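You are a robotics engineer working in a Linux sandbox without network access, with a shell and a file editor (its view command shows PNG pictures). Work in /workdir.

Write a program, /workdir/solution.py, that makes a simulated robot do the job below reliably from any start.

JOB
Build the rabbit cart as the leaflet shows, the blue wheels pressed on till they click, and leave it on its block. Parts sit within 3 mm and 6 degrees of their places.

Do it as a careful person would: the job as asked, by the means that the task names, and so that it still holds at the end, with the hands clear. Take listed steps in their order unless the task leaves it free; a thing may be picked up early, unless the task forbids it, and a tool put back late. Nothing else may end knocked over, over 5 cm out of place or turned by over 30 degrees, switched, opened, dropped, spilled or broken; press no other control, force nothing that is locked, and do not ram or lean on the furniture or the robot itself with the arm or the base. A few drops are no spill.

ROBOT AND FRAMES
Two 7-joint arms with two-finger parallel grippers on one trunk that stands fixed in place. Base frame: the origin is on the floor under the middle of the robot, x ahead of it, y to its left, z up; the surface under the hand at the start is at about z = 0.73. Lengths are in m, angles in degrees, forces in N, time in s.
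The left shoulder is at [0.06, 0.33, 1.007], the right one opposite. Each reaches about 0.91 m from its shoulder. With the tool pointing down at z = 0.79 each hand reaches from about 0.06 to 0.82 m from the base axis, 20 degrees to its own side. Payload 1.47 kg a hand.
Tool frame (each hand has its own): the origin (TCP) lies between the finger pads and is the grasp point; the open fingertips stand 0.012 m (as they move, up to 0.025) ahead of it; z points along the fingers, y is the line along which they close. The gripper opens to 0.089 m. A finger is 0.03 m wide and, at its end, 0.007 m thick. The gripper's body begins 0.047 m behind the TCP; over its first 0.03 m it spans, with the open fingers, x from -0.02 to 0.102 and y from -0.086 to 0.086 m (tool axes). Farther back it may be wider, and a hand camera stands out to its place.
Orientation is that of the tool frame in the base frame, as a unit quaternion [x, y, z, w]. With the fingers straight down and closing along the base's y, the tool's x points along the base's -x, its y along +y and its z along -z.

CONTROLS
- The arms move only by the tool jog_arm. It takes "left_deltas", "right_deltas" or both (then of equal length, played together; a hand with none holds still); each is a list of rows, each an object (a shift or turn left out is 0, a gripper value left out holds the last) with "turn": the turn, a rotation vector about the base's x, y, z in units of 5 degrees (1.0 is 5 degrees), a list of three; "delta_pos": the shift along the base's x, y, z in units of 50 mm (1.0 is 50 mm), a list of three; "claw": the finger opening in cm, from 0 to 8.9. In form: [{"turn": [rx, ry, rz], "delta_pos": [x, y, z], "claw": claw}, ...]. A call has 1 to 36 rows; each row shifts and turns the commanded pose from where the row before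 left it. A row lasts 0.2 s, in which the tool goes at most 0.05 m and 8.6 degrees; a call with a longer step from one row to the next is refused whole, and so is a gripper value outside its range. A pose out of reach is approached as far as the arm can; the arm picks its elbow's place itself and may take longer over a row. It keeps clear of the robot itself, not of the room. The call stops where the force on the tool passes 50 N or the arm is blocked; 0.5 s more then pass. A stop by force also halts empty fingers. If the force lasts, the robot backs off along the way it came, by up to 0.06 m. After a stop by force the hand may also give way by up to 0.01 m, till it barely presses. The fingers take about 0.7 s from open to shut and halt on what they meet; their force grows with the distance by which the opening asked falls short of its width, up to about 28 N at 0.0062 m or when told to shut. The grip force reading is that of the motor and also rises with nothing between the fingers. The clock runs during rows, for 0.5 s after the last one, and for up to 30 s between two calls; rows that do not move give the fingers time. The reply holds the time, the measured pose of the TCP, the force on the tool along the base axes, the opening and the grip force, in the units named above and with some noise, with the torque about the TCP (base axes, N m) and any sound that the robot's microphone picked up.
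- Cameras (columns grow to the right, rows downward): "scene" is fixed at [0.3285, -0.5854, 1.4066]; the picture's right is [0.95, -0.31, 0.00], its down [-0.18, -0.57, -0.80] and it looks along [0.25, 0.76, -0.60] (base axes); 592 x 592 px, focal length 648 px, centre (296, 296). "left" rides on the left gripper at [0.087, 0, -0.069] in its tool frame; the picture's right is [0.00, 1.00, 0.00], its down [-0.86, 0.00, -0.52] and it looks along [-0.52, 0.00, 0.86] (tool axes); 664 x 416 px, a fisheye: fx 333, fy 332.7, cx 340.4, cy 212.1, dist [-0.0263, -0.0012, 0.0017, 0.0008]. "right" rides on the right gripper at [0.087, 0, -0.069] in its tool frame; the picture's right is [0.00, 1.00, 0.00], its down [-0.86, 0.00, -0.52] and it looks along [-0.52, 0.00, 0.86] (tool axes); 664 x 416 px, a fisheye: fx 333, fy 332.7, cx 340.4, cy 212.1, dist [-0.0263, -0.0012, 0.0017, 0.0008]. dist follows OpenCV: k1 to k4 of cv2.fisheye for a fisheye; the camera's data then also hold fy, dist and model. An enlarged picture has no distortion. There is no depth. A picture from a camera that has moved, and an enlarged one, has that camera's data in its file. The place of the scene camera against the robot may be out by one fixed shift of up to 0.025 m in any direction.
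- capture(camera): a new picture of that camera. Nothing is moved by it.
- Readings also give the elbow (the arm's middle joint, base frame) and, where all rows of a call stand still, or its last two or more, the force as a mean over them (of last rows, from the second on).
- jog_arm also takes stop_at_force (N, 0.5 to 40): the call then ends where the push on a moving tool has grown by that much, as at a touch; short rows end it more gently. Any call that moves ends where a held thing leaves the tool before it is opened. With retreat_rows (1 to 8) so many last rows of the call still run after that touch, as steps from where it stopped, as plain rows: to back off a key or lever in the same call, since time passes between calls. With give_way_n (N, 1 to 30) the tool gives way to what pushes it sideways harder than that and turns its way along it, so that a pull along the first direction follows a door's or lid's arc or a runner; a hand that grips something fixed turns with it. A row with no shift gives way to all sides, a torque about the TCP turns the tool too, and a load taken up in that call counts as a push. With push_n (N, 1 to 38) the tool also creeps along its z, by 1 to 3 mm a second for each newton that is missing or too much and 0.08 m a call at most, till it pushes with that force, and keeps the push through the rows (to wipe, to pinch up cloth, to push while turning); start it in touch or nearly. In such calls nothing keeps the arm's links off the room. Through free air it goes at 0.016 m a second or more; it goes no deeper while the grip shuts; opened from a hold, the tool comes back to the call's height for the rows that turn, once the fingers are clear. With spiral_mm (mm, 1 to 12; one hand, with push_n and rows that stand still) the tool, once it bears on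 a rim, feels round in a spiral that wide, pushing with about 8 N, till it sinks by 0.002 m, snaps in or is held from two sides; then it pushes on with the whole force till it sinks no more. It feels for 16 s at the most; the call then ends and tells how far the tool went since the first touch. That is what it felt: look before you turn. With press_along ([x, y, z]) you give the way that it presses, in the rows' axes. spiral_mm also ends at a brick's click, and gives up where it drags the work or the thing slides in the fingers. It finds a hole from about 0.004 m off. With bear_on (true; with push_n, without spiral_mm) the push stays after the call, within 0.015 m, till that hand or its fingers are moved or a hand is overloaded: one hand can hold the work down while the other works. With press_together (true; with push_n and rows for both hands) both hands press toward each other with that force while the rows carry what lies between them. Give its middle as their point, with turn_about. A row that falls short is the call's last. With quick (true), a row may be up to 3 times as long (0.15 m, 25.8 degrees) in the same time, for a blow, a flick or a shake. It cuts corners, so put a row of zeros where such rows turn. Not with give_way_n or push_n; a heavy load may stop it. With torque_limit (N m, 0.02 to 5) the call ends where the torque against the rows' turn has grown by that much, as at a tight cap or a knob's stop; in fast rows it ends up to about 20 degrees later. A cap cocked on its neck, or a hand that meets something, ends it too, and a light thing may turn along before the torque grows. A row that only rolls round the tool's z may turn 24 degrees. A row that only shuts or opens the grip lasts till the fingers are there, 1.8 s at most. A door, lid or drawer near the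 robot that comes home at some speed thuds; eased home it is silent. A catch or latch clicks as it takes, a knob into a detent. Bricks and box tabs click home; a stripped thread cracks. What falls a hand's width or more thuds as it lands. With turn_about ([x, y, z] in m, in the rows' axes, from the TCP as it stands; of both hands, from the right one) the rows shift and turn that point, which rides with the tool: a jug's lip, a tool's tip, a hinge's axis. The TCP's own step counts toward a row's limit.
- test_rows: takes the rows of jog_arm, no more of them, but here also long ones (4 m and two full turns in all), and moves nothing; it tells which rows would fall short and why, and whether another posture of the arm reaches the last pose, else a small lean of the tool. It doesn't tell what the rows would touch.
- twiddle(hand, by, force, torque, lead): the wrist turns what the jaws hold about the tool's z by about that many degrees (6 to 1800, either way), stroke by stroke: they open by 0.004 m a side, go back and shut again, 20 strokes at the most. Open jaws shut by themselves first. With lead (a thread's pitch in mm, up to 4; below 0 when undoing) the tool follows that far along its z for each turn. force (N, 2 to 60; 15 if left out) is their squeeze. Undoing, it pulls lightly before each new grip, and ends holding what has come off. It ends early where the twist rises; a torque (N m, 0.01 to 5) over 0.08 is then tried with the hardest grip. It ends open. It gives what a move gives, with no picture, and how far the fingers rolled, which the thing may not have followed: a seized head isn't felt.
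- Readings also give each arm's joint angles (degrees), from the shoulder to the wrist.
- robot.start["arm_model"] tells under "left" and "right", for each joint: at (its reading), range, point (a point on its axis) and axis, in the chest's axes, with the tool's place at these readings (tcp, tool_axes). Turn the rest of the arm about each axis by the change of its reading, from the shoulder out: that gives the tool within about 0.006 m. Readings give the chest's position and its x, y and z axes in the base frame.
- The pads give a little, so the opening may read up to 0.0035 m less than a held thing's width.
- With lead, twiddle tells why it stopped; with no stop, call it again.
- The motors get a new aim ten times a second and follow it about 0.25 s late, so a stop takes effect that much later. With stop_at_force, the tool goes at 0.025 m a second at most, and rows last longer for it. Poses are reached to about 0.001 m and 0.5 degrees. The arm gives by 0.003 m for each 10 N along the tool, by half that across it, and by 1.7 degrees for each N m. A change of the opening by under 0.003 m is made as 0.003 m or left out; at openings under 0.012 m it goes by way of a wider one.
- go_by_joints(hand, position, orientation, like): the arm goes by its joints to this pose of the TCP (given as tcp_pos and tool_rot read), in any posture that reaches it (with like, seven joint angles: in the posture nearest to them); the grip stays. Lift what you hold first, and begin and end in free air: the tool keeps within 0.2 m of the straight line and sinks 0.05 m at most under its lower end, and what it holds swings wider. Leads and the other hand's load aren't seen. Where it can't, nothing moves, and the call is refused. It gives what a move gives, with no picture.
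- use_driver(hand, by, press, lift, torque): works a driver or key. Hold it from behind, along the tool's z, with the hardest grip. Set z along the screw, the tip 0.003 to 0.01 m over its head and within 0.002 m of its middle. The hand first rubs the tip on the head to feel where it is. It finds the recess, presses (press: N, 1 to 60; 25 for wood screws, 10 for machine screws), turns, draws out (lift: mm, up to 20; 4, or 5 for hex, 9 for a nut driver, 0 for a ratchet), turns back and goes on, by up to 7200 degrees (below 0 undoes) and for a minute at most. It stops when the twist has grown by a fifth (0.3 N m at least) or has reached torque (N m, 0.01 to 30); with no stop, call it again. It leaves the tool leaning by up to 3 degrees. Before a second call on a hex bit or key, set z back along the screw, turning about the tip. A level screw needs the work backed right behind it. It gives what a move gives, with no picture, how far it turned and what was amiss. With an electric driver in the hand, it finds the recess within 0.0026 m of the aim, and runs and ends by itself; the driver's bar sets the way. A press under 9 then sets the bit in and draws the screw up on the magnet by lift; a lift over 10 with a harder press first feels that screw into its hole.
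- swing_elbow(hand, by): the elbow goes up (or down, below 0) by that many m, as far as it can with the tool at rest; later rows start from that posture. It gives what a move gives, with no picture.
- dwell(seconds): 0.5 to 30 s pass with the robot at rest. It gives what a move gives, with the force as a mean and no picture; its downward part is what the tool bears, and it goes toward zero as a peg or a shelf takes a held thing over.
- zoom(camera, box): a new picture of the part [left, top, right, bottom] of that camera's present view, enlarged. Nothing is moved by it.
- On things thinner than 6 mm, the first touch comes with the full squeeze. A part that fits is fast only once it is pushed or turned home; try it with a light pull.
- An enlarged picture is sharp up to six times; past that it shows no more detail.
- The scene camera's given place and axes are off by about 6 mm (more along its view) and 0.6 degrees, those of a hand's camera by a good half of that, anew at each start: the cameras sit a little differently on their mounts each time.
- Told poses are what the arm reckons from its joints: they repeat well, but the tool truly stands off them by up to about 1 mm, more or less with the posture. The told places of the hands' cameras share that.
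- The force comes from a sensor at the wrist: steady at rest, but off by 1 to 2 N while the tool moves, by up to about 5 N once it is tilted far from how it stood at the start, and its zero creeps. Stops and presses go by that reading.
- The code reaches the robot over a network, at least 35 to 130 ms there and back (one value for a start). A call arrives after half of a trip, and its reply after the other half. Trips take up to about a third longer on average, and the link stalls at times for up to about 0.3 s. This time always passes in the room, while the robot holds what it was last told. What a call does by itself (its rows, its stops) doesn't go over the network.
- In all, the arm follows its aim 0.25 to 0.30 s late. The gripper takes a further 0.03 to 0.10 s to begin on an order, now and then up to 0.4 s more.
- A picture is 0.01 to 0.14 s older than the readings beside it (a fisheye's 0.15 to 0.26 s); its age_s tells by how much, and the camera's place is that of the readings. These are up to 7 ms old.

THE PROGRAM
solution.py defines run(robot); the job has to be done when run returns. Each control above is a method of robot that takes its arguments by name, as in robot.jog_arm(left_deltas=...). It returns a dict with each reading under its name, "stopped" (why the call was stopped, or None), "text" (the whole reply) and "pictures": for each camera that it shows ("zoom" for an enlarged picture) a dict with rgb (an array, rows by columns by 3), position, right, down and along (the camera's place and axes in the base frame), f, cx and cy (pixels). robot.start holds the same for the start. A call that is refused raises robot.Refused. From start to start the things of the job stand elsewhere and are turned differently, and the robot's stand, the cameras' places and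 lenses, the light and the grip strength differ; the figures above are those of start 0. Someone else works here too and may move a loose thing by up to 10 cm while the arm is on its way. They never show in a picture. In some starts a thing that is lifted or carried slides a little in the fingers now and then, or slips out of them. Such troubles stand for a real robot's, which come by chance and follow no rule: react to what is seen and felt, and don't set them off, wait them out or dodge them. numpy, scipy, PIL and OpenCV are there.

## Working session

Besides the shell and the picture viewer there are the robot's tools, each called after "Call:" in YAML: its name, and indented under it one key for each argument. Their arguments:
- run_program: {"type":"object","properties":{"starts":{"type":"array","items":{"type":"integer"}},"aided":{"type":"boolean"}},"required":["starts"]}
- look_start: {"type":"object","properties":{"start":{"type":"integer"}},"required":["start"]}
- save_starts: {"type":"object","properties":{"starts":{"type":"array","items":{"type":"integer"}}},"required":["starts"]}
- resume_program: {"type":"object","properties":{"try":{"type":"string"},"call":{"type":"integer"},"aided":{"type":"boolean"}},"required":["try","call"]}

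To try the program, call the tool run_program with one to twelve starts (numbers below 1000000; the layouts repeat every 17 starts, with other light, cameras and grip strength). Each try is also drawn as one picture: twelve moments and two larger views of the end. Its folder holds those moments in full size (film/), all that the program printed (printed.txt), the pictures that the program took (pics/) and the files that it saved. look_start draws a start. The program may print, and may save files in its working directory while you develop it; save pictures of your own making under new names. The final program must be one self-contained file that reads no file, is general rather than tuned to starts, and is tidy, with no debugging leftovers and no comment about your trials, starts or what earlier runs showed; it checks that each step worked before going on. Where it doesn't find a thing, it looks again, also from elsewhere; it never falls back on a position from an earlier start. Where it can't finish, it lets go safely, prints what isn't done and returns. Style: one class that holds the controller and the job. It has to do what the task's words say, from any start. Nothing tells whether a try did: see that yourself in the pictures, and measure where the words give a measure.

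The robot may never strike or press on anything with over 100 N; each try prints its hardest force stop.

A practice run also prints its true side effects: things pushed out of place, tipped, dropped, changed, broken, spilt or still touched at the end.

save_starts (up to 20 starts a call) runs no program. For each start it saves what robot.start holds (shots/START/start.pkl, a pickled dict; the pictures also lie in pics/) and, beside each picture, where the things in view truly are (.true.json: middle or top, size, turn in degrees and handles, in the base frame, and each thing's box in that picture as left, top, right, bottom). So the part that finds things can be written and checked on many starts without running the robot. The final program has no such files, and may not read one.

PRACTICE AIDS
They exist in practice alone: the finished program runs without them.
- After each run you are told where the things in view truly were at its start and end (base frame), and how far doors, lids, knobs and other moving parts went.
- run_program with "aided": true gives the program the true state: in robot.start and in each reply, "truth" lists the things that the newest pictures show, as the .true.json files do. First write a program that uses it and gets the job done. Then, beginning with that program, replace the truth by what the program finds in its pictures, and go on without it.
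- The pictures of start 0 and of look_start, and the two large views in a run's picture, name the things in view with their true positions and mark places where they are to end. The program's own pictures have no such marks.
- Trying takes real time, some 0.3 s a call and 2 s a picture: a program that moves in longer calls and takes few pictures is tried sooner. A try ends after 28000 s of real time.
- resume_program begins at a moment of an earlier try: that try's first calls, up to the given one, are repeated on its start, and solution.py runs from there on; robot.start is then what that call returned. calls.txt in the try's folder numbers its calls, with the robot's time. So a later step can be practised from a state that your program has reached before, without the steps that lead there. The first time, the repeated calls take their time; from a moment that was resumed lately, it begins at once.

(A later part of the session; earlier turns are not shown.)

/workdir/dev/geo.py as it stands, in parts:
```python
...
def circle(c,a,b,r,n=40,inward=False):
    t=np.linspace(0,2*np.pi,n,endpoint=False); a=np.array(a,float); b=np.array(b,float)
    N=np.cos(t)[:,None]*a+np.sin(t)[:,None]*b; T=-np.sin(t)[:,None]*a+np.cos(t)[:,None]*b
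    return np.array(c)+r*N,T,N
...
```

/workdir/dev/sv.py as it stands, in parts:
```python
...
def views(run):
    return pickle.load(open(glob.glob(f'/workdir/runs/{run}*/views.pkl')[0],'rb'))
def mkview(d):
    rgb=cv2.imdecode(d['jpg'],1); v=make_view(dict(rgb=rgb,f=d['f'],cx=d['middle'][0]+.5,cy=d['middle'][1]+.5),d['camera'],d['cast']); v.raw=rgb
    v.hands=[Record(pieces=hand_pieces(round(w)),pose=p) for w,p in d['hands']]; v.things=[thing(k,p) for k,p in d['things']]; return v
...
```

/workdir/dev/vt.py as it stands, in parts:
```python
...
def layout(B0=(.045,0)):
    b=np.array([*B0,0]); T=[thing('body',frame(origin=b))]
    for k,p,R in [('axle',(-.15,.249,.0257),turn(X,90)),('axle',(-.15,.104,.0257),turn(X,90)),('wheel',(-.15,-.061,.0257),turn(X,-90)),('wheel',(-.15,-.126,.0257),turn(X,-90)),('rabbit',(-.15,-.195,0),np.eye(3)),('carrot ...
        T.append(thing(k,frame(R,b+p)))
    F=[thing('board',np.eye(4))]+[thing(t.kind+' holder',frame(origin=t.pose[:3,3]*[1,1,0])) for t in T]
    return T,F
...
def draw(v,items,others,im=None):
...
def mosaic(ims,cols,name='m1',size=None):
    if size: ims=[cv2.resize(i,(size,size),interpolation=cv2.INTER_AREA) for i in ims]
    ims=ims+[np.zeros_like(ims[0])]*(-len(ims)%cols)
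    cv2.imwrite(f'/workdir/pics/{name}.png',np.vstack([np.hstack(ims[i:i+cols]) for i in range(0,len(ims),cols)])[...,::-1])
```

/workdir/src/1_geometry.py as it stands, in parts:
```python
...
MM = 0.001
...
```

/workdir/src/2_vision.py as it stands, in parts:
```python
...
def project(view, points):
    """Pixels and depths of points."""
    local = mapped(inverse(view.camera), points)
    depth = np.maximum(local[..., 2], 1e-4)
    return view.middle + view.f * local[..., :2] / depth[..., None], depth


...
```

```bash
cd /workdir && cat src/1_geometry.py; cat dev/sv.py dev/off.py dev/vt.py dev/x1.py
```

```text
"""Builds the rabbit cart: two axles, two blue wheels, the rabbit and two carrots.

All poses are 4 x 4 matrices in the board's frame (origin in the middle of the mat, z up).
Things are modelled as coloured convex pieces. A hand's camera is located by the mat's grid, and
a thing by fitting its outline to the colour edges in the pictures.
"""
from functools import lru_cache
from types import SimpleNamespace as Record

import cv2
import numpy as np
from scipy.ndimage import gaussian_filter, map_coordinates
from scipy.spatial import ConvexHull
from scipy.spatial.transform import Rotation

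MM = 0.001
X, Y, Z = np.eye(3)
HANDS = ("left", "right")


# ---------------------------------------------------------------- poses

def turn(axis, degrees):
    return Rotation.from_rotvec(np.radians(degrees) * np.asarray(axis, float)).as_matrix()


def frame(rotation=np.eye(3), origin=(0, 0, 0)):
    pose = np.eye(4)
    pose[:3, :3], pose[:3, 3] = rotation, origin
    return pose


def shifted(pose, by):
    return frame(pose[:3, :3], pose[:3, 3] + by)


def turned(pose, rotation, about):
    return frame(rotation @ pose[:3, :3], about + rotation @ (pose[:3, 3] - about))


def inverse(pose):
    return frame(pose[:3, :3].T, -pose[:3, :3].T @ pose[:3, 3])


def mapped(pose, points):
    return np.asarray(points) @ pose[:3, :3].T + pose[:3, 3]


def unit(vectors):
    return vectors / (np.linalg.norm(vectors, axis=-1, keepdims=True) + 1e-12)


def turn_between(start, end):
    """The rotation vector, in degrees, that takes one pose's axes to the other's."""
    return np.degrees(Rotation.from_matrix(end[:3, :3] @ start[:3, :3].T).as_rotvec())


def angle_between(a, b):
    return np.degrees(np.arctan2(np.linalg.norm(np.cross(a, b)), np.dot(a, b)))


def swing(a, b):
    """The smallest rotation that takes direction a to direction b."""
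    return turn(unit(np.cross(a, b)), angle_between(a, b))


def tool_axes(heading, lean):
    """Fingers down with the camera toward `heading`, then leaning so that the camera comes on top."""
    return turn(Z, heading) @ turn(X, 180) @ turn(Y, lean)


# ---------------------------------------------------------------- shapes (sizes in mm)

def piece(colour, corners):
    corners = np.array(corners, float) * MM
    hull = ConvexHull(corners)
    centre = (corners.min(0) + corners.max(0)) / 2
    return Record(colour=colour, corners=corners[hull.vertices], centre=centre,
                  radius=np.linalg.norm(corners - centre, axis=1).max(),
                  planes=np.unique(hull.equations.round(7), axis=0),
                  triangles=corners[hull.simplices], normals=hull.equations[:, :3])


def box(colour, xs, ys, zs):
    return piece(colour, [(x, y, z) for x in xs for y in ys for z in zs])


def oval(u, v, long, short=None, lean=0):
    t = np.linspace(0, 2 * np.pi, 32, endpoint=False)
    rim = np.c_[long * np.cos(t), (short or long) * np.sin(t)]
    return rim @ turn(Z, lean)[:2, :2].T + (u, v)


def lathe(colour, profile, x=0, y=0):
    """A round piece along z, from (z, radius) pairs."""
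    return piece(colour, [(u, v, z) for z, radius in profile for u, v in oval(x, y, radius)])


def plate(colour, outline, ys):
    """An (x, z) outline drawn out along y."""
    return piece(colour, [(x, y, z) for x, z in outline for y in ys])


def depth_inside(part, points):
    """How far each point lies inside a piece; below 0 outside it."""
    return -(points @ part.planes[:, :3].T + part.planes[:, 3]).max(-1)


def shape(pieces, spacing=2.5):
    """A thing's pieces, with points spread evenly over its outer skin."""
    random = np.random.default_rng(0)
    points, normals, colours = [], [], []
    for part in pieces:
        a, b, c = part.triangles.transpose(1, 0, 2)
        ends = np.cumsum(np.linalg.norm(np.cross(b - a, c - a), axis=1) / 2 / (spacing * MM) ** 2)
        index = np.searchsorted(ends, np.arange(0.5, ends[-1]))
        skin = np.einsum("nk,nkd->nd", random.dirichlet([1, 1, 1], len(index)), part.triangles[index])
        bare = np.ones(len(index), bool)
        for other in pieces:
            bare &= depth_inside(other, skin + 0.06 * MM * part.normals[index]) < 0
        points.append(skin[bare])
        normals.append(part.normals[index][bare])
        colours += [part.colour] * bare.sum()
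    hull = piece("grey", np.vstack([part.corners for part in pieces]) / MM)
    return Record(pieces=pieces, skin=np.vstack(points), normals=np.vstack(normals),
                  colours=np.array(colours), hull=hull, corners=hull.corners, centre=hull.centre)


def wheel_pieces(colour):
    """A wheel about z, its cap toward -z."""
    return [lathe(colour, [(-6, 25.3), (-5.3, 26), (5.3, 26), (6, 25.3)]),
            lathe("grey", [(-6.1, 7), (-5, 7)])]


def rabbit_pieces():
    """The rabbit in the x-z plane, its nose toward -x and the foot of its tab at the origin."""
    outlines = [[(-8.4, 0), (8.4, 0), (11.1, 3.3), (11.1, 22), (-11.1, 22), (-11.1, 3.3)],
                np.vstack([oval(-21.1, 24.2, 4.3), oval(12, 24.2, 4.3)]),
                np.maximum(oval(4.3, 38.4, 22.3, 19.5), (-50, 20)), oval(26.8, 31.2, 6.2),
                oval(-16.6, 56.2, 14.7, 11.3, 10), oval(-14, 77, 15.9, 5, 93.5), oval(-4.4, 75.5, 17.3, 5.7, 68)]
    layers = [("grey", (-2.5, -2.4)), ("card", (-2.4, 2.4)), ("grey", (2.4, 2.5))]
    return ([plate(colour, outline, ys) for outline in outlines for colour, ys in layers]
            + [plate("red", oval(-4.1, 77.4, 10.4, 2.2, 68), (side * 2.4, side * 2.6)) for side in (-1, 1)])


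def body_pieces():
    """The body above the middle of its block, its slot toward -x; z counts from the mat."""
    wall = [(side * x, z) for side in (-1, 1) for x, z in [(62.2, 19.8), (72, 45.3), (72, 77)]]
    pieces = [plate("card", [(x, min(max(z, 34), 69.9)) for x, z in wall], (-33, 33)),
              box("green", (-67, 67), (-32.4, 32.4), (69, 70.05)),
              box("dark", (-41.1, -18.9), (-2.6, 2.6), (69, 70.1))]
    for side in (-1, 1):
        pieces += [plate("card", wall, (side * 32.4, side * 37.35)),
                   box("card", (side * 67, side * 72), (-33, 33), (60, 77)),
                   box("yellow", (-66, 66), (side * 37, side * 37.55), (65.1, 70.7)),
                   lathe("dark", [(69, 8.25), (70.1, 8.25)], 38, side * 15)]
        pieces += [plate("dark", oval(x, 31, 4.2), (side * 37, side * 37.4)) for x in (-45, 45)]
    return pieces


def finger_reach(width):
    """How far the fingertips stand ahead of the TCP at an opening, both in mm."""
    return np.sqrt(55 ** 2 - (width / 2 - 9) ** 2) - 30.3


def finger_pieces(width):
    """Pads, plates and their backings at an opening, in the tool's frame."""
    def rounded(half_width, front, radius, length):
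        corner = [(half_width - radius, 0), (half_width - 0.3 * radius, 0.3 * radius),
                  (half_width, radius), (half_width, length)]
        return [(side * x, front - back) for side in (-1, 1) for x, back in corner]

    tip = finger_reach(width)
    layers = [(rounded(14.2, tip - 1, 3, 37), 0, 1.8), (rounded(16.6, tip, 4, 41), 1.8, 6.9),
              (rounded(7.4, tip - 9, 0, 36), 6, 9)]
    return [plate("grey", outline, (side * (width / 2 + inner), side * (width / 2 + outer)))
            for side in (-1, 1) for outline, inner, outer in layers]


@lru_cache(maxsize=None)
def hand_pieces(width):
    """The gripper with its camera and wrist, in the tool's frame."""
    tip, half = finger_reach(width), width / 2
    links = [(half + 2, tip - 38), (half + 16, tip - 38), (half + 50, tip - 62), (half + 46, tip - 82), (10, -70)]
    return (finger_pieces(width)
            + [piece("grey", [(x, side * y, z) for x in (-14, 14) for y, z in links]) for side in (-1, 1)]
            + [plate("grey", [(-19, -46), (27, -46), (-38, -150), (38, -150)], (-53, 53)),
               box("grey", (-57, -25), (-22, 22), (-118, -81)),
               plate("grey", [(70, -76), (97, -59), (113, -86), (86, -102)], (-15, 15)),
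               plate("grey", [(30, -130), (30, -116), (88, -98), (80, -86)], (-7, 7)),
               lathe("grey", [(-150, 53), (-180, 53), (-240, 115), (-290, 115)])])


WHEEL_HOLDER = shape([box("grey", (-21, 21), (-12, 12), (0, 8))])
SHAPES = {
    "board": shape([box("mat", (-160, 160), (-280, 280), (-0.5, 0)),
                    box("card", (-160, 160), (-280, 280), (-20, -0.5))], 50),
    "leaflet": shape([plate("grey", [(160, -20), (165, -20), (360, 260), (365, 260)], (-260, 260))], 12),
    "body": shape(body_pieces(), 3.5),
    "axle": shape(wheel_pieces("red") + [lathe("bright", [(5, 3.95), (91.6, 3.95), (94.2, 2.3)])]),
    "wheel": shape(wheel_pieces("blue") + [lathe("dark", [(5, 4.1), (6.05, 4.1)])]),
    "rabbit": shape(rabbit_pieces()),
    "carrot": shape([lathe("orange", [(0, 1), (8, 7.5), (46.4, 9.15), (52.2, 6.9)]),
                     lathe("green", [(52.2, 2.5), (70.2, 6.5), (74.1, 4)])]),
    "body holder": shape([box("card", (-28, 28), (-31.5, 31.5), (0, 34))], 4),
    "axle holder": shape(WHEEL_HOLDER.pieces + [box("grey", (-10, 10), (-70, -63), (0, 29))]),
    "wheel holder": WHEEL_HOLDER,
    "rabbit holder": shape([box("grey", (-11, 11), (-9, 9), (0, 14))]),
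    "carrot holder": shape([box("grey", (-14.5, 14.5), (-14.5, 14.5), (0, 20))]),
}
MARKS = {"body": "green", "axle": "red", "wheel": "blue", "carrot": "orange", "rabbit": "grey"}


def thing(kind, pose):
    return Record(kind=kind, pieces=SHAPES[kind].pieces, pose=pose)


def middle(item):
    return mapped(item.pose, SHAPES[item.kind].centre)
"""sv.py run n n n ... : draws logged views with the known things' outlines"""
exec(open('/workdir/dev/vt.py').read())
import glob
def views(run):
    return pickle.load(open(glob.glob(f'/workdir/runs/{run}*/views.pkl')[0],'rb'))
def mkview(d):
    rgb=cv2.imdecode(d['jpg'],1); v=make_view(dict(rgb=rgb,f=d['f'],cx=d['middle'][0]+.5,cy=d['middle'][1]+.5),d['camera'],d['cast']); v.raw=rgb
    v.hands=[Record(pieces=hand_pieces(round(w)),pose=p) for w,p in d['hands']]; v.things=[thing(k,p) for k,p in d['things']]; return v
if __name__=='__main__':
    D=views(sys.argv[1]); ims=[]
    for n in sys.argv[2:]:
        raw=n.endswith('r'); n=int(n.rstrip('r')); v=mkview(D[n])
        after=[thing(k,p) for k,p in D[min(n+1,len(D)-1) if n>=0 else n]['things']]
        im=v.raw.copy() if raw else draw(v,[t for t in v.things if t.kind in MARKS],v.things)
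        cv2.putText(im,str(n),(5,25),0,.8,(255,255,0),2); ims.append(im)
    mosaic(ims,min(3,len(ims)) if len(ims)<7 else 4,size=None if len(ims)<3 else 560 if len(ims)<7 else 440)
exec(open('/workdir/dev/vt.py').read())
def hl(p):
    l, h = heading_of(p, 0); return '(h%.0f l%.0f,%.0f)' % (h, *np.degrees(l[:2]))
def show(a): return 'None' if a is None else 'plan %s %s cost %.1f' % (a.part.kind, a.grasp.key, a.cost) + ' pad %s tool %s %s -> %s' % (inverse(a.grasp.pose)[:3, 3] * 1000, a.tool[:3, 3] * 1000, hl(a.tool), hl(frame(a.axes)))
def mock(B=(.66,.05)):
    st=pickle.load(open('/workdir/shots/0/start.pkl','rb'))
    b=CartBuilder(Record(start=st)); T,F=layout()
    for t in T:
        if t.kind in('axle','wheel'): t.pose[2,3]=.0255
    b.parts=T; b.fixtures+=F[1:]; b.body=T[0]; b.block=T[0].pose.copy()
    b.to_board={h:frame(origin=-np.array([B[0]-.045,B[1],.75])) for h in HANDS}
    b.nreach=0
    def reaches(hand,pose): b.nreach+=1; return True
    b.reaches=reaches
    return b
def plan_for(b,place,part):
    pose, style = b.target(place), b.body.pose[:3, :3] @ tool_axes(*place.style)
    goal = shifted(pose, -place.stages[-1] * MM * pose[:3, :3] @ WAY_IN[place.kind])
    t0=time.time(); b.nreach=0; p=b.plan(place.hand,part,goal,style); print(place.name,part.pose[:3,3]*1000,show(p),'%.1fs'%(time.time()-t0),b.nreach,flush=True); return p
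if __name__=='__main__':
    b=mock()
    for place in PLACES[1:]:
        loose=[p for p in b.of_kind(place.kind) if not any(b.occupant(q) is p for q in PLACES[:PLACES.index(place)] if q.kind==place.kind)]
        ps=[x for x in (plan_for(b,place,p) for p in loose) if x]
        if not ps: break
        p=min(ps,key=lambda p:p.cost); p.part.pose=b.body.pose@place.pose
import pickle,time,sys
exec(''.join(open(f'/workdir/src/{n}').read() for n in ('1_geometry.py','2_vision.py','3_plans.py','4_job.py')))
np.set_printoptions(precision=2,suppress=True,linewidth=220)
def layout(B0=(.045,0)):
    b=np.array([*B0,0]); T=[thing('body',frame(origin=b))]
    for k,p,R in [('axle',(-.15,.249,.0257),turn(X,90)),('axle',(-.15,.104,.0257),turn(X,90)),('wheel',(-.15,-.061,.0257),turn(X,-90)),('wheel',(-.15,-.126,.0257),turn(X,-90)),('rabbit',(-.15,-.195,0),np.eye(3)),('carrot',(-.06,-.24,0),np.eye(3)),('carrot',(.015,-.24,0),np.eye(3))]:
        T.append(thing(k,frame(R,b+p)))
    F=[thing('board',np.eye(4))]+[thing(t.kind+' holder',frame(origin=t.pose[:3,3]*[1,1,0])) for t in T]
    return T,F
def load(run,B=None,quiet=True):
    log=pickle.load(open(f'/workdir/runs/{run}/log.pkl','rb'))
    if log[-1]['tag']=='B': B=log.pop()['B']
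    W=frame(origin=-np.array([B[0]-.045,B[1],.75])); V={}; E={}
    for e in log:
        h=e['cam']
        if h=='scene' or e['pic'].get('model'): continue
        tools={k:W@frame(Rotation.from_quat(e['read'][k+'_tool_rot']).as_matrix(),e['read'][k+'_tcp_pos']) for k in HANDS}
        told=W@camera_of(e['pic']); T=tools[h]
        v=make_view(e['pic'],T@E.get(h,np.eye(4))@inverse(T)@told,np.zeros(2)); v.raw=e['pic']['rgb']; v.tool=T; v.width=e['read'][h+'_width']; v.hand=h
        v.hands=[Record(pieces=hand_pieces(round(e['read'][k+'_width']*1000)),pose=tools[k]) for k in HANDS]
        t0=time.time()
        if h not in E and e['pic']['f']<300: fit_camera(v,lambda v,r:edge_sightings(v,thing('board',np.eye(4)),[],r),[.015,.008,.004,.002],.005,.5)
        a=fit_camera(v,grid_sightings,[.004,.002,.001] if h in E or e['pic']['f']<300 else [.009,.004,.002,.001],.002 if h in E else .005,.3)
        if a: E[h]=inverse(T)@v.camera@inverse(told)@T
        D=inverse(T)@v.camera@inverse(told)@T
        if not quiet: print('%-8s'%e['tag'],'cast',v.cast,a,'dt',1000*T[:3,:3].T@(v.camera-told)[:3,3],'dr',turn_between(np.eye(4),D),'%.2fs'%(time.time()-t0))
        v.ok=a; V[e['tag']]=v
    return V
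PAL={'mat':(0,90,70),'green':(0,255,0),'red':(255,0,0),'orange':(255,140,0),'blue':(0,60,255),'card':(170,130,70),'yellow':(255,255,0),'grey':(128,128,128)}
def classes(v): return sum(m[...,None]*np.array(PAL[k]) for k,m in v.likeness.items() if k in PAL).astype(np.uint8)
def draw(v,items,others,im=None):
    im=np.clip(v.rgb,0,255).astype(np.uint8) if im is None else im
    for it in items:
        o=[x for x in others if x is not it]
        P=outline(v,it,o)[0]; seen,_=edge_sightings(v,it,o,.0007)
        good=seen[abs((seen[:,:3]*seen[:,3:6]).sum(1)-seen[:,6])<2*seen[:,7]+.00015,:3]
        for Q,c in ((P,(255,255,255)),(good,(255,0,255))):
            for u in project(v,Q)[0]: cv2.circle(im,(int(u[0]*16),int(u[1]*16)),18,c,-1,cv2.LINE_AA,4)
    return im
def mosaic(ims,cols,name='m1',size=None):
    if size: ims=[cv2.resize(i,(size,size),interpolation=cv2.INTER_AREA) for i in ims]
    ims=ims+[np.zeros_like(ims[0])]*(-len(ims)%cols)
    cv2.imwrite(f'/workdir/pics/{name}.png',np.vstack([np.hstack(ims[i:i+cols]) for i in range(0,len(ims),cols)])[...,::-1])
def run(robot):
    b = CartBuilder(robot)
    for hand in ('right', 'left'):
        b.take_posture(hand, b.to_board[hand] @ frame(tool_axes(-90 * SIDE[hand], 40), (0.5, 0.3 * SIDE[hand], 1.0)))
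    for p, h, l in [((.51, .3, .033), -90, 40), ((.95, .1, .033), -90, 40), ((.55, .2, .033), 175, 30)]:
        pose = frame(tool_axes(h, l), p)
        rows = b.rows('left', [shifted(pose, 0.07 * Z), pose], 0.2, 30); t = time.time()
        r = robot.test_rows(left_deltas=rows); print(len(rows), time.time() - t, r)
```

```bash
cd /workdir && cat > /tmp/q.py <<'E'
exec(open('/workdir/dev/sv.py').read().split("if __name__")[0])
D=views('020'); T,F=layout(); ims=[]
for n in (3,4):
    v=mkview(D[n]); print(v.camera[:3,3]*1000, v.size)
    im=draw(v,T+F[:1],T+F)
    pts=np.array([(x,y,0) for x in range(-150,151,20) for y in range(-270,271,20)])*MM
    for u in project(v,pts)[0]: cv2.circle(im,(int(u[0]*16),int(u[1]*16)),20,(255,255,0),-1,cv2.LINE_AA,4)
    ims.append(im)
mosaic(ims,2)
E
python /tmp/q.py
```

```text
[ -48.6  -325.74  290.26] [664 664]
[ -41.56 -171.59  292.74] [664 664]
```

View /workdir/pics/m1.png

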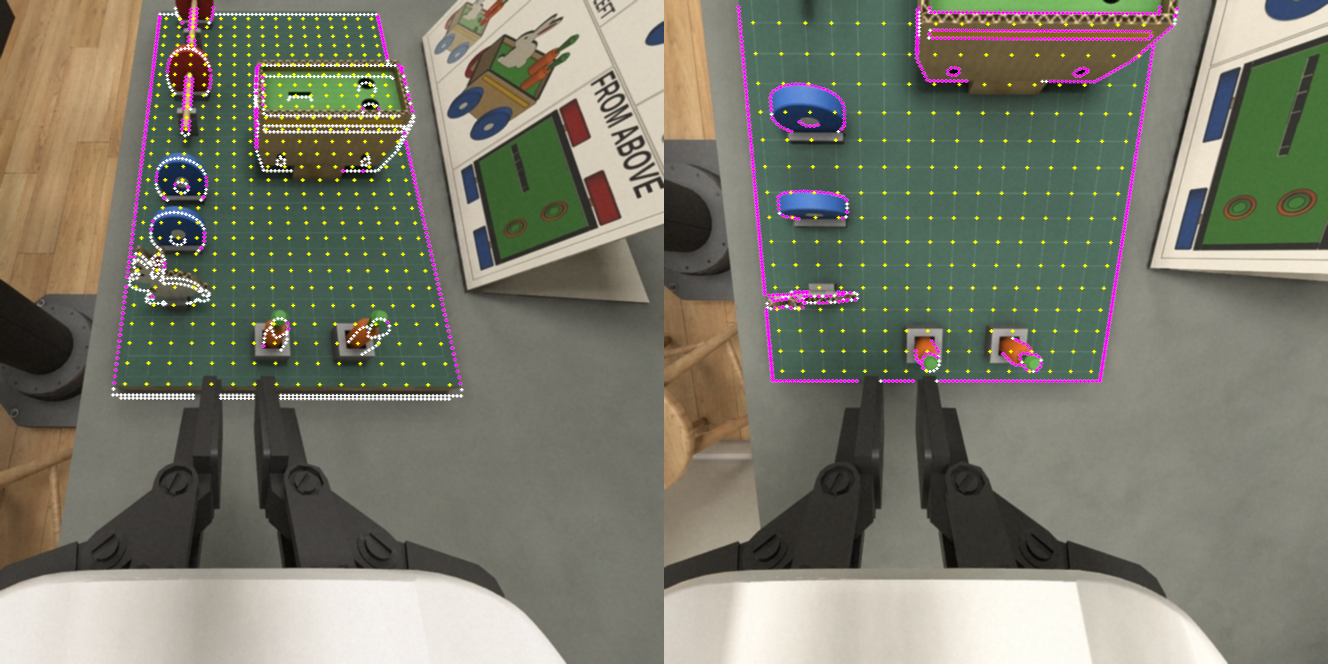

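```bash
cd /workdir && grep -h -E "=calibrate|look#[0-5] |=find_board" runs/01[6-9]*/log.txt | cut -c1-160; sed -n 330,470p runs/020_start0/log.txt | grep -v " fit axle" | cut -c1-200
```

```text
   7.0  =find_board left True [615.7  47.5 747. ] 0.32 0.3s
   7.0  =find_board right True [616.6  45.8 742.2] 0.25 0.3s
  10.9  look#0 left f266 located [-0.4  1.2 -1.6]
  13.8  look#1 left f287 located [ 0.6 -2.4  2.3]
  13.8   look#2 left f657 located [-0.1  0.4  0.3]
  13.8  =calibrate left [615.   49.8 751. ] 0.13 mount [-0.2  0.2 -5.3] 0.4s
  21.6  look#3 right f268 located [ 1.7 -6.  -0.2]
  24.5  look#4 right f288 located [-0.7  3.9 -0.4]
  24.5   look#5 right f659 located [-0.1  0.5 -0.3]
   7.4  =find_board left True [615.5  47.8 747.2] 0.33 0.3s
   7.4  =find_board right True [616.3  45.6 742. ] 0.26 0.3s
  11.3  look#0 left f314 located [-0.7  1.3 -1.5]
  13.8  look#1 left f314 located [ 0.3 -2.   2.3]
  17.5   look#2 left f657 located [ 0.2  2.4 -1.7]
  17.5  =calibrate left [615.   50.1 749.7] 0.16 mount [-1.6  0.3 -3.9] 0.5s
  26.1  look#3 right f316 located [ 1.5 -6.4 -0.6]
  28.6  look#4 right f319 located [-0.4  3.4  0. ]
  32.3   look#5 right f659 located [-0.3 -2.1  0.2]
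  32.3  =calibrate right [614.5  50.  750.4] 0.08 mount [ 5.1 -1.5 -6.2] 0.5s
 294.1   =settle e [ 0.3  0.4 -0.2] [-0.2  0.2  0.1] F [-1.7 -0.7  0.5]  0.0s
 295.4   =feel True e [-0.5 -0.3 -0. ] [-0.2  0.2 -0.4] F [-1.7 -0.6  0.1]  0.0s
 295.4  press dict [1.3 0.  0. ]
 296.6   both [89.7 76.7 34.7] [ 2.2 -1.6  0.4] [ 89.3 -82.4  35.8] [-1.7 -0.6  0.3]
 297.8   both [90.6 76.6 34.6] [2.  0.3 0.3] [ 89.8 -82.1  35.9] [-1.3 -1.9  0.5]
 299.0   both [90.5 76.4 34.7] [2.4 2.5 0.5] [ 89.8 -82.1  35.8] [-1.2 -3.3  1.4]
 300.2   both [90.5 76.3 34.7] [2.5 4.7 0.6] [ 89.7 -82.   35.8] [-1.3 -4.4  1.7]
 301.4   both [90.4 76.2 34.7] [2.1 7.  0.8] [ 89.6 -81.9  35.8] [-1.  -5.7  1.8]
 302.6   both [90.6 76.1 34.7] [-0.1 10.3  1.4] [ 89.7 -81.9  35.8] [-2.  -7.4  2.3]
 303.9   both [90.5 76.1 34.8] [ 1.7 11.5  0.5] [ 89.7 -81.8  35.8] [-1.6 -8.3  2.3]
 305.1   both [90.3 75.8 34.8] [ 1.7 13.6  0.4] [ 89.8 -81.7  35.7] [-2.1 -9.8  3.4]
 306.3   both [90.3 75.8 34.9] [ 1.2 15.9  0.5] [ 89.8 -81.7  35.7] [ -1.8 -11.2   3.7]
 307.5   both [90.3 75.7 34.9] [ 0.7 19.4  0.4] [ 89.8 -81.7  35.7] [ -1.8 -12.2   3.7]
 308.7   both [90.4 75.6 35. ] [ 0.4 21.6  0.5] [ 89.8 -81.7  35.7] [ -1.3 -13.4   3.7]
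 309.9   both [90.5 75.5 35. ] [ 0.  24.   0.4] [ 89.7 -81.6  35.8] [ -0.8 -14.6   3.6]
 311.1   both [90.6 75.5 35.1] [-0.3 26.3  0.6] [ 89.7 -81.6  35.8] [ -0.8 -15.9   3.7]
 312.4   both [90.4 75.5 35.1] [ 1.9 27.5  0.4] [ 89.7 -81.6  35.8] [ -0.4 -16.9   4. ]
 313.6   both [90.4 75.4 35.2] [ 1.8 29.8  0.4] [ 89.6 -81.6  35.6] [ -0.2 -18.1   4.1]
 314.8   both [90.3 75.4 35.2] [ 1.6 32.1  0.5] [ 89.5 -81.6  35.6] [  0.1 -19.2   4.6]
 316.0   HEARD snap
 316.0   both [90.1 75.3 35.3] [ 3.1 33.2  0.4] [ 89.4 -80.7  35.9] [  0.5 -19.8   4.7]
 317.2   both [89.9 75.3 35.3] [ 4.2 28.5  0.5] [ 88.9 -80.8  35.9] [  1.9 -15.5   3.4]
 318.4   both [89.1 75.6 35.2] [ 5.6 24.2  0. ] [ 88.5 -80.7  36. ] [  1.5 -13.2   3.3]
 319.6   both [88.9 75.7 35.2] [ 5.1 20.4 -0.1] [ 88.5 -80.9  36. ] [ 1.3 -9.7  2.7]
 320.9   both [88.9 75.8 35.1] [ 2.9 17.3  0.8] [ 88.  -80.9  35.7] [-0.1 -7.5  2.3]
 322.1   both [89.  75.9 35. ] [ 3.2 12.6  0.6] [ 87.3 -81.   35.1] [-0.2 -3.5  0.8]
 323.3   both [89.  76.  34.9] [3.4 9.2 0.4] [ 88.1 -82.4  34.8] [-1.5 -0.6  0.1]
 324.5   both [89.1 76.1 34.8] [2.4 5.7 0.4] [ 90.6 -85.5  35.6] [-1.7 -0.6  0.4]
 325.7   both [89.1 76.4 35. ] [ 2.5 -0.3  0.3] [ 89.7 -86.8  35.9] [-1.8 -0.6  0.6]
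 327.3   both [88.3 91.  34.7] [ 2.6 -3.   0.2] [  89.8 -103.6   35.1] [-1.5 -0.5  0.5]
 327.3  =press True 0.1s
 327.3  look#42 left f327 located [0.1 0.  0.1]
 327.3  fit body agree 0.94/626 d [-0.7  0.5  0.1] [-0.1  0.  -1. ]
 327.3  look#43 right f341 located [0.1 0.1 0.1]
 327.3  fit wheel agree 0.99/103 d [-1.8  4.4 -0.1] [-3.9  0.7 -1.3]
 327.3  fit body agree 0.92/626 d [-0.  -0.2 -0. ] [ 0.1 -0.  -0.1]
 327.3  park right
 332.4   =travel right [ -50. -330.  180.](h90 l50,-0) e [0.5 0.4 0.2] [-0.1  0.1 -0.1] F [-1.6 -0.8  0.4]  0.2s
 334.5   =claw right 14 14.1 0.0s
 334.5 carry_out the front blue wheel
 334.5  touch_cap left axle 2.99
 335.5   =claw left 0 0.0 0.0s
 339.1    =feel True e [0.1 0.2 0.1] [ 0.  -0.3 -0.2] F [ 2.8 -2.9  0.4]  0.0s
 339.1   =travel left [  0.3 101.4  35.2](h-91 l-45,1) e [0.1 0.2 0.1] [ 0.  -0.3 -0.2] F [ 2.8 -2.9  0.4]  0.0s
 339.1   look#44 left f344 located [-0.2  0.1  0. ]
 339.1   fit body agree 0.98/521 d [-0.   0.1 -0. ] [-0.1  0.1 -0. ]
 341.1   =settle e [-0.3 -0.2 -0.6] [-0.1  0.3  0.1] F [ 2.6 -2.8  0. ]  0.0s
 342.6   =feel True e [0.2 0.5 0.6] [-0.1  0.3  0.1] F [ 2.7 -2.6 -0.1]  0.0s
 342.6  look#45 left f311 located [ 0.1 -0.1  0.2]
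 342.6  fit body agree 0.89/739 d [ 0.1  0.  -0. ] [-0.  -0.1  0. ]
 342.6  fetch the front blue wheel ['right']
 342.6   =plan wheel plan wheel (51, 1, 280) cost 3.2 pad [ 9.5  0.  17.7] tool [-104.8 -137.6   39.4] (h89 l21,-1) -> (h89 l10,-0) 0.6s
 342.6   pick plan wheel (51, 1, 280) cost 3.2 pad [ 9.5  0.  17.7] tool [-104.8 -137.6   39.4] (h89 l21,-1) -> (h89 l10,-0)
 345.7    =claw right 64 63.6 0.0s
 351.4     =feel True e [-0.4 -0.3 -0.8] [ 0.2 -0.2  0.2] F [-1.2 -0.6  0.3]  0.0s
 351.4    =travel right [-104.8 -137.6   84.4](h89 l21,-1) e [-0.4 -0.3 -0.8] [ 0.2 -0.2  0.2] F [-1.2 -0.6  0.3]  0.3s
 351.4    look#46 right f526 located [ 0.  -0.4 -0.1]
 351.4    fit wheel agree 0.49/121 d [-0.3 -0.5 -0.1] [-3.2  0.2  1. ]
 351.4    search wheel near wheel [-104.8 -125.9   25.7] z[-0.  57.3 -0.1] x 1.3s
 351.4    !! pick the wheel has moved
 351.4   !! fetch the wheel has moved
 351.4  !! carry_out the wheel has moved
 351.4 make_safe
 351.4  park left
 356.8   =travel left [-50. 330. 180.](h-90 l-50,-0) e [-0.1  0.3  0.1] [-0.1 -0.2 -0.3] F [ 2.7 -3.1  0. ]  0.1s
 358.8   =claw left 14 14.1 0.0s
 358.8  park right
 362.2   =travel right [ -50. -330.  180.](h90 l50,-0) e [-0.1  0.5  0.5] [-0.2  0.3 -0.1] F [-2.  -0.7  0.6]  0.6s
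 364.4   =claw right 14 14.399999999999999 0.0s
 364.4 park left
 364.4 look#47 left f314 located [-0.3  0.1 -0.1]
 366.9 look#48 left f315 located [ 0.1 -0.5  0.1]
 366.9 park left
 369.6  =travel left [-50. 330. 180.](h-90 l-50,-0) e [-0.3  0.2 -1.7] [-0.2 -0.1  0.1] F [ 2.9 -3.2  0.1]  0.0s
 370.4 park right
 370.4 look#49 right f317 located [ 0.5  0.1 -0.2]
 372.9 look#50 right f317 located [-0.4 -0.3  0.1]
 372.9 park right
 375.7  =travel right [ -50. -330.  180.](h90 l50,-0) e [-0.2 -0.7  0.1] [-0.1 -0.2 -0.4] F [-1.8 -0.7  0.6]  0.1s
 376.5  fit body agree 0.82/1093 d [-0.  -0.2 -0.3] [-0.1 -0.   0. ]
 376.5  fit wheel agree 0.97/109 d [-0.  -0.1  0. ] [0.1 0.7 0.2]
 376.5  fit wheel agree 0.79/127 d [ 0.1 -0.1  0.4] [ 0.2  0.9 -0.4]
 376.5  fit carrot agree 0.92/65 d [-0.4 -0.2 -1.2] [-0.2  0.7  0.2]
 376.5  fit rabbit agree 0.71/218 d [ 0.2  0.  -0.1] [ 0.  -0.2 -0. ]
 376.5  fit carrot agree 0.86/57 d [-0.1  0.5 -0.4] [ 0.5  0.2 -0.1]
 376.5 =survey 
        body [43.1  0.1 -0.3] z[-0.   0.1 57.3] x[57.3 -1.   0. ] 
        axle [88.2 42.9 30.1] z[ -1.1 -57.3   0.2] x 
        axle [-1.  45.6 30.2] z[ -0.7 -57.3   0.6] x 
        wheel [ 86.5 -47.2  30.3] z[ 0.8 57.3  0.4] x 
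        wheel [-104.7 -125.9   26.1] z[ 0.4 57.3  0.1] x 
        carrot [  60.1 -239.7   -0.3] z[ 0.  -0.  57.3] x 
        rabbit [-104.8 -194.6   -0.2] z[-0.1 -0.1 57.3] x[57.3 -0.2  0.1] 
        carrot [ -15.  -239.4   -1.1] z[ 0.2 -0.3 57.3] x 2.8s
 376.5 carry_out the front blue wheel
 376.5  touch_cap left axle 0.212
 380.5   =claw left 0 0.0 0.0s
 385.5    =feel True e [-0.7  0.1 -0.3] [-0.1 -0.1  0.4] F [ 2.6 -3.   0.1]  0.0s
 385.5   =travel left [-0.  98.7 35.3](h-91 l-45,1) e [-0.7  0.1 -0.3] [-0.1 -0.1  0.4] F [ 2.6 -3.   0.1]  0.1s
 385.5   look#51 left f344 located [ 0.2  0.4 -0.3]
 385.5   fit body agree 0.98/590 d [-0.1  0.3  0.3] [ 0.1  0.1 -0.1]
 387.6   =settle e [0.3 0.5 0.5] [-0.2 -0.3 -0.1] F [ 2.7 -2.9  0. ]  0.0s
 389.0   =feel True e [0.3 0.1 0.3] [ 0.   0.2 -0.1] F [ 2.7 -2.8  0. ]  0.0s
 389.0  look#52 left f314 located [-0.   0.2  0.5]
 389.0  fit body agree 0.91/747 d [ 0.1  0.  -0.1] [ 0.  -0.1  0.1]
 389.0  fetch the front blue wheel ['right']
 389.0   =plan wheel plan wheel (51, 1, 290) cost 2.0 pad [ 6.   0.  15.2] tool [-104.8 -136.8   38.3] (h90 l20,-0) -> (h89 l20,-0) 0.4s
 389.0   pick plan wheel (51, 1, 290) cost 2.0 pad [ 6.   0.  15.2] tool [-104.8 -136.8   38.3] (h90 l20,-0) -> (h89 l20,-0)
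 391.9    =claw right 64 63.9 0.0s
 397.7     =feel True e [-0.   0.1 -0.5] [ 0.  -0.  -0.1] F [-0.9 -0.8  0.3]  0.0s
 397.7    =travel right [-104.8 -136.8   83.3](h90 l20,-0) e [-0.   0.1 -0.5] [ 0.  -0.  -0.1] F [-0.9 -0.8  0.3]  0.2s
 397.7    look#53 right f521 located [-0.1 -0.  -0.1]
 397.7    fit wheel agree 0.80/115 d [-0.1  0.1 -0.1] [-0.4  0.   0.4]
 402.6    =feel True e [-0.4 -0.3 -0.6] [ 0.  -0.  -0.1] F [-1.  -0.7  0.3]  0.0s
 402.6    =settle e [-0.4 -0.3 -0.6] [ 0.  -0.  -0.1] F [-1.  -0.7  0.3]  0.0s
 404.0    =claw right 0 50.7 0.0s
 404.0   insert the front blue wheel ['right']
 404.0    lift
 405.9     look#54 right f395 located [ 0.  -0.2  0.3]
 405.9     fit wheel agree 0.82/122 d [-0.3 -0.  -0.9] [ 0.2  0.5 -0. ]
 410.3     =feel True e [ 0.1 -0.3  0.5] [0.1 0.1 0.1] F [-1.2 -0.7  0.3]  0.0s
 410.3    =travel right [ -3.5 -84.2  43.9](h88 l20,-1) e [ 0.1 -0.3  0.5] [0.1 0.1 0.1] F [-1.2 -0.7  0.3]  0.1s
 410.3     look#55 right f295 located [-0.2  0.4 -0.4]
 410.3     fit wheel agree 0.89/84 d [-0.1 -0.1  0.6] [-0.1  0.1 -0.1]
 410.3     fit body agree 0.95/409 d [ 0.  -0.7  0.2] [-0.4 -0.   0.1]
 410.3    =watch_entry {'gap': 28.01, 'miss': 0.51, 'angle': 0.44} grip [ 6.  -0.1 15.3] [53.7 -0.3 19.9] body [43.2 -0.3  0.2] z[ 0.   0.4 57.3] x[57.3 -0.9  0. ] 0.9s
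```

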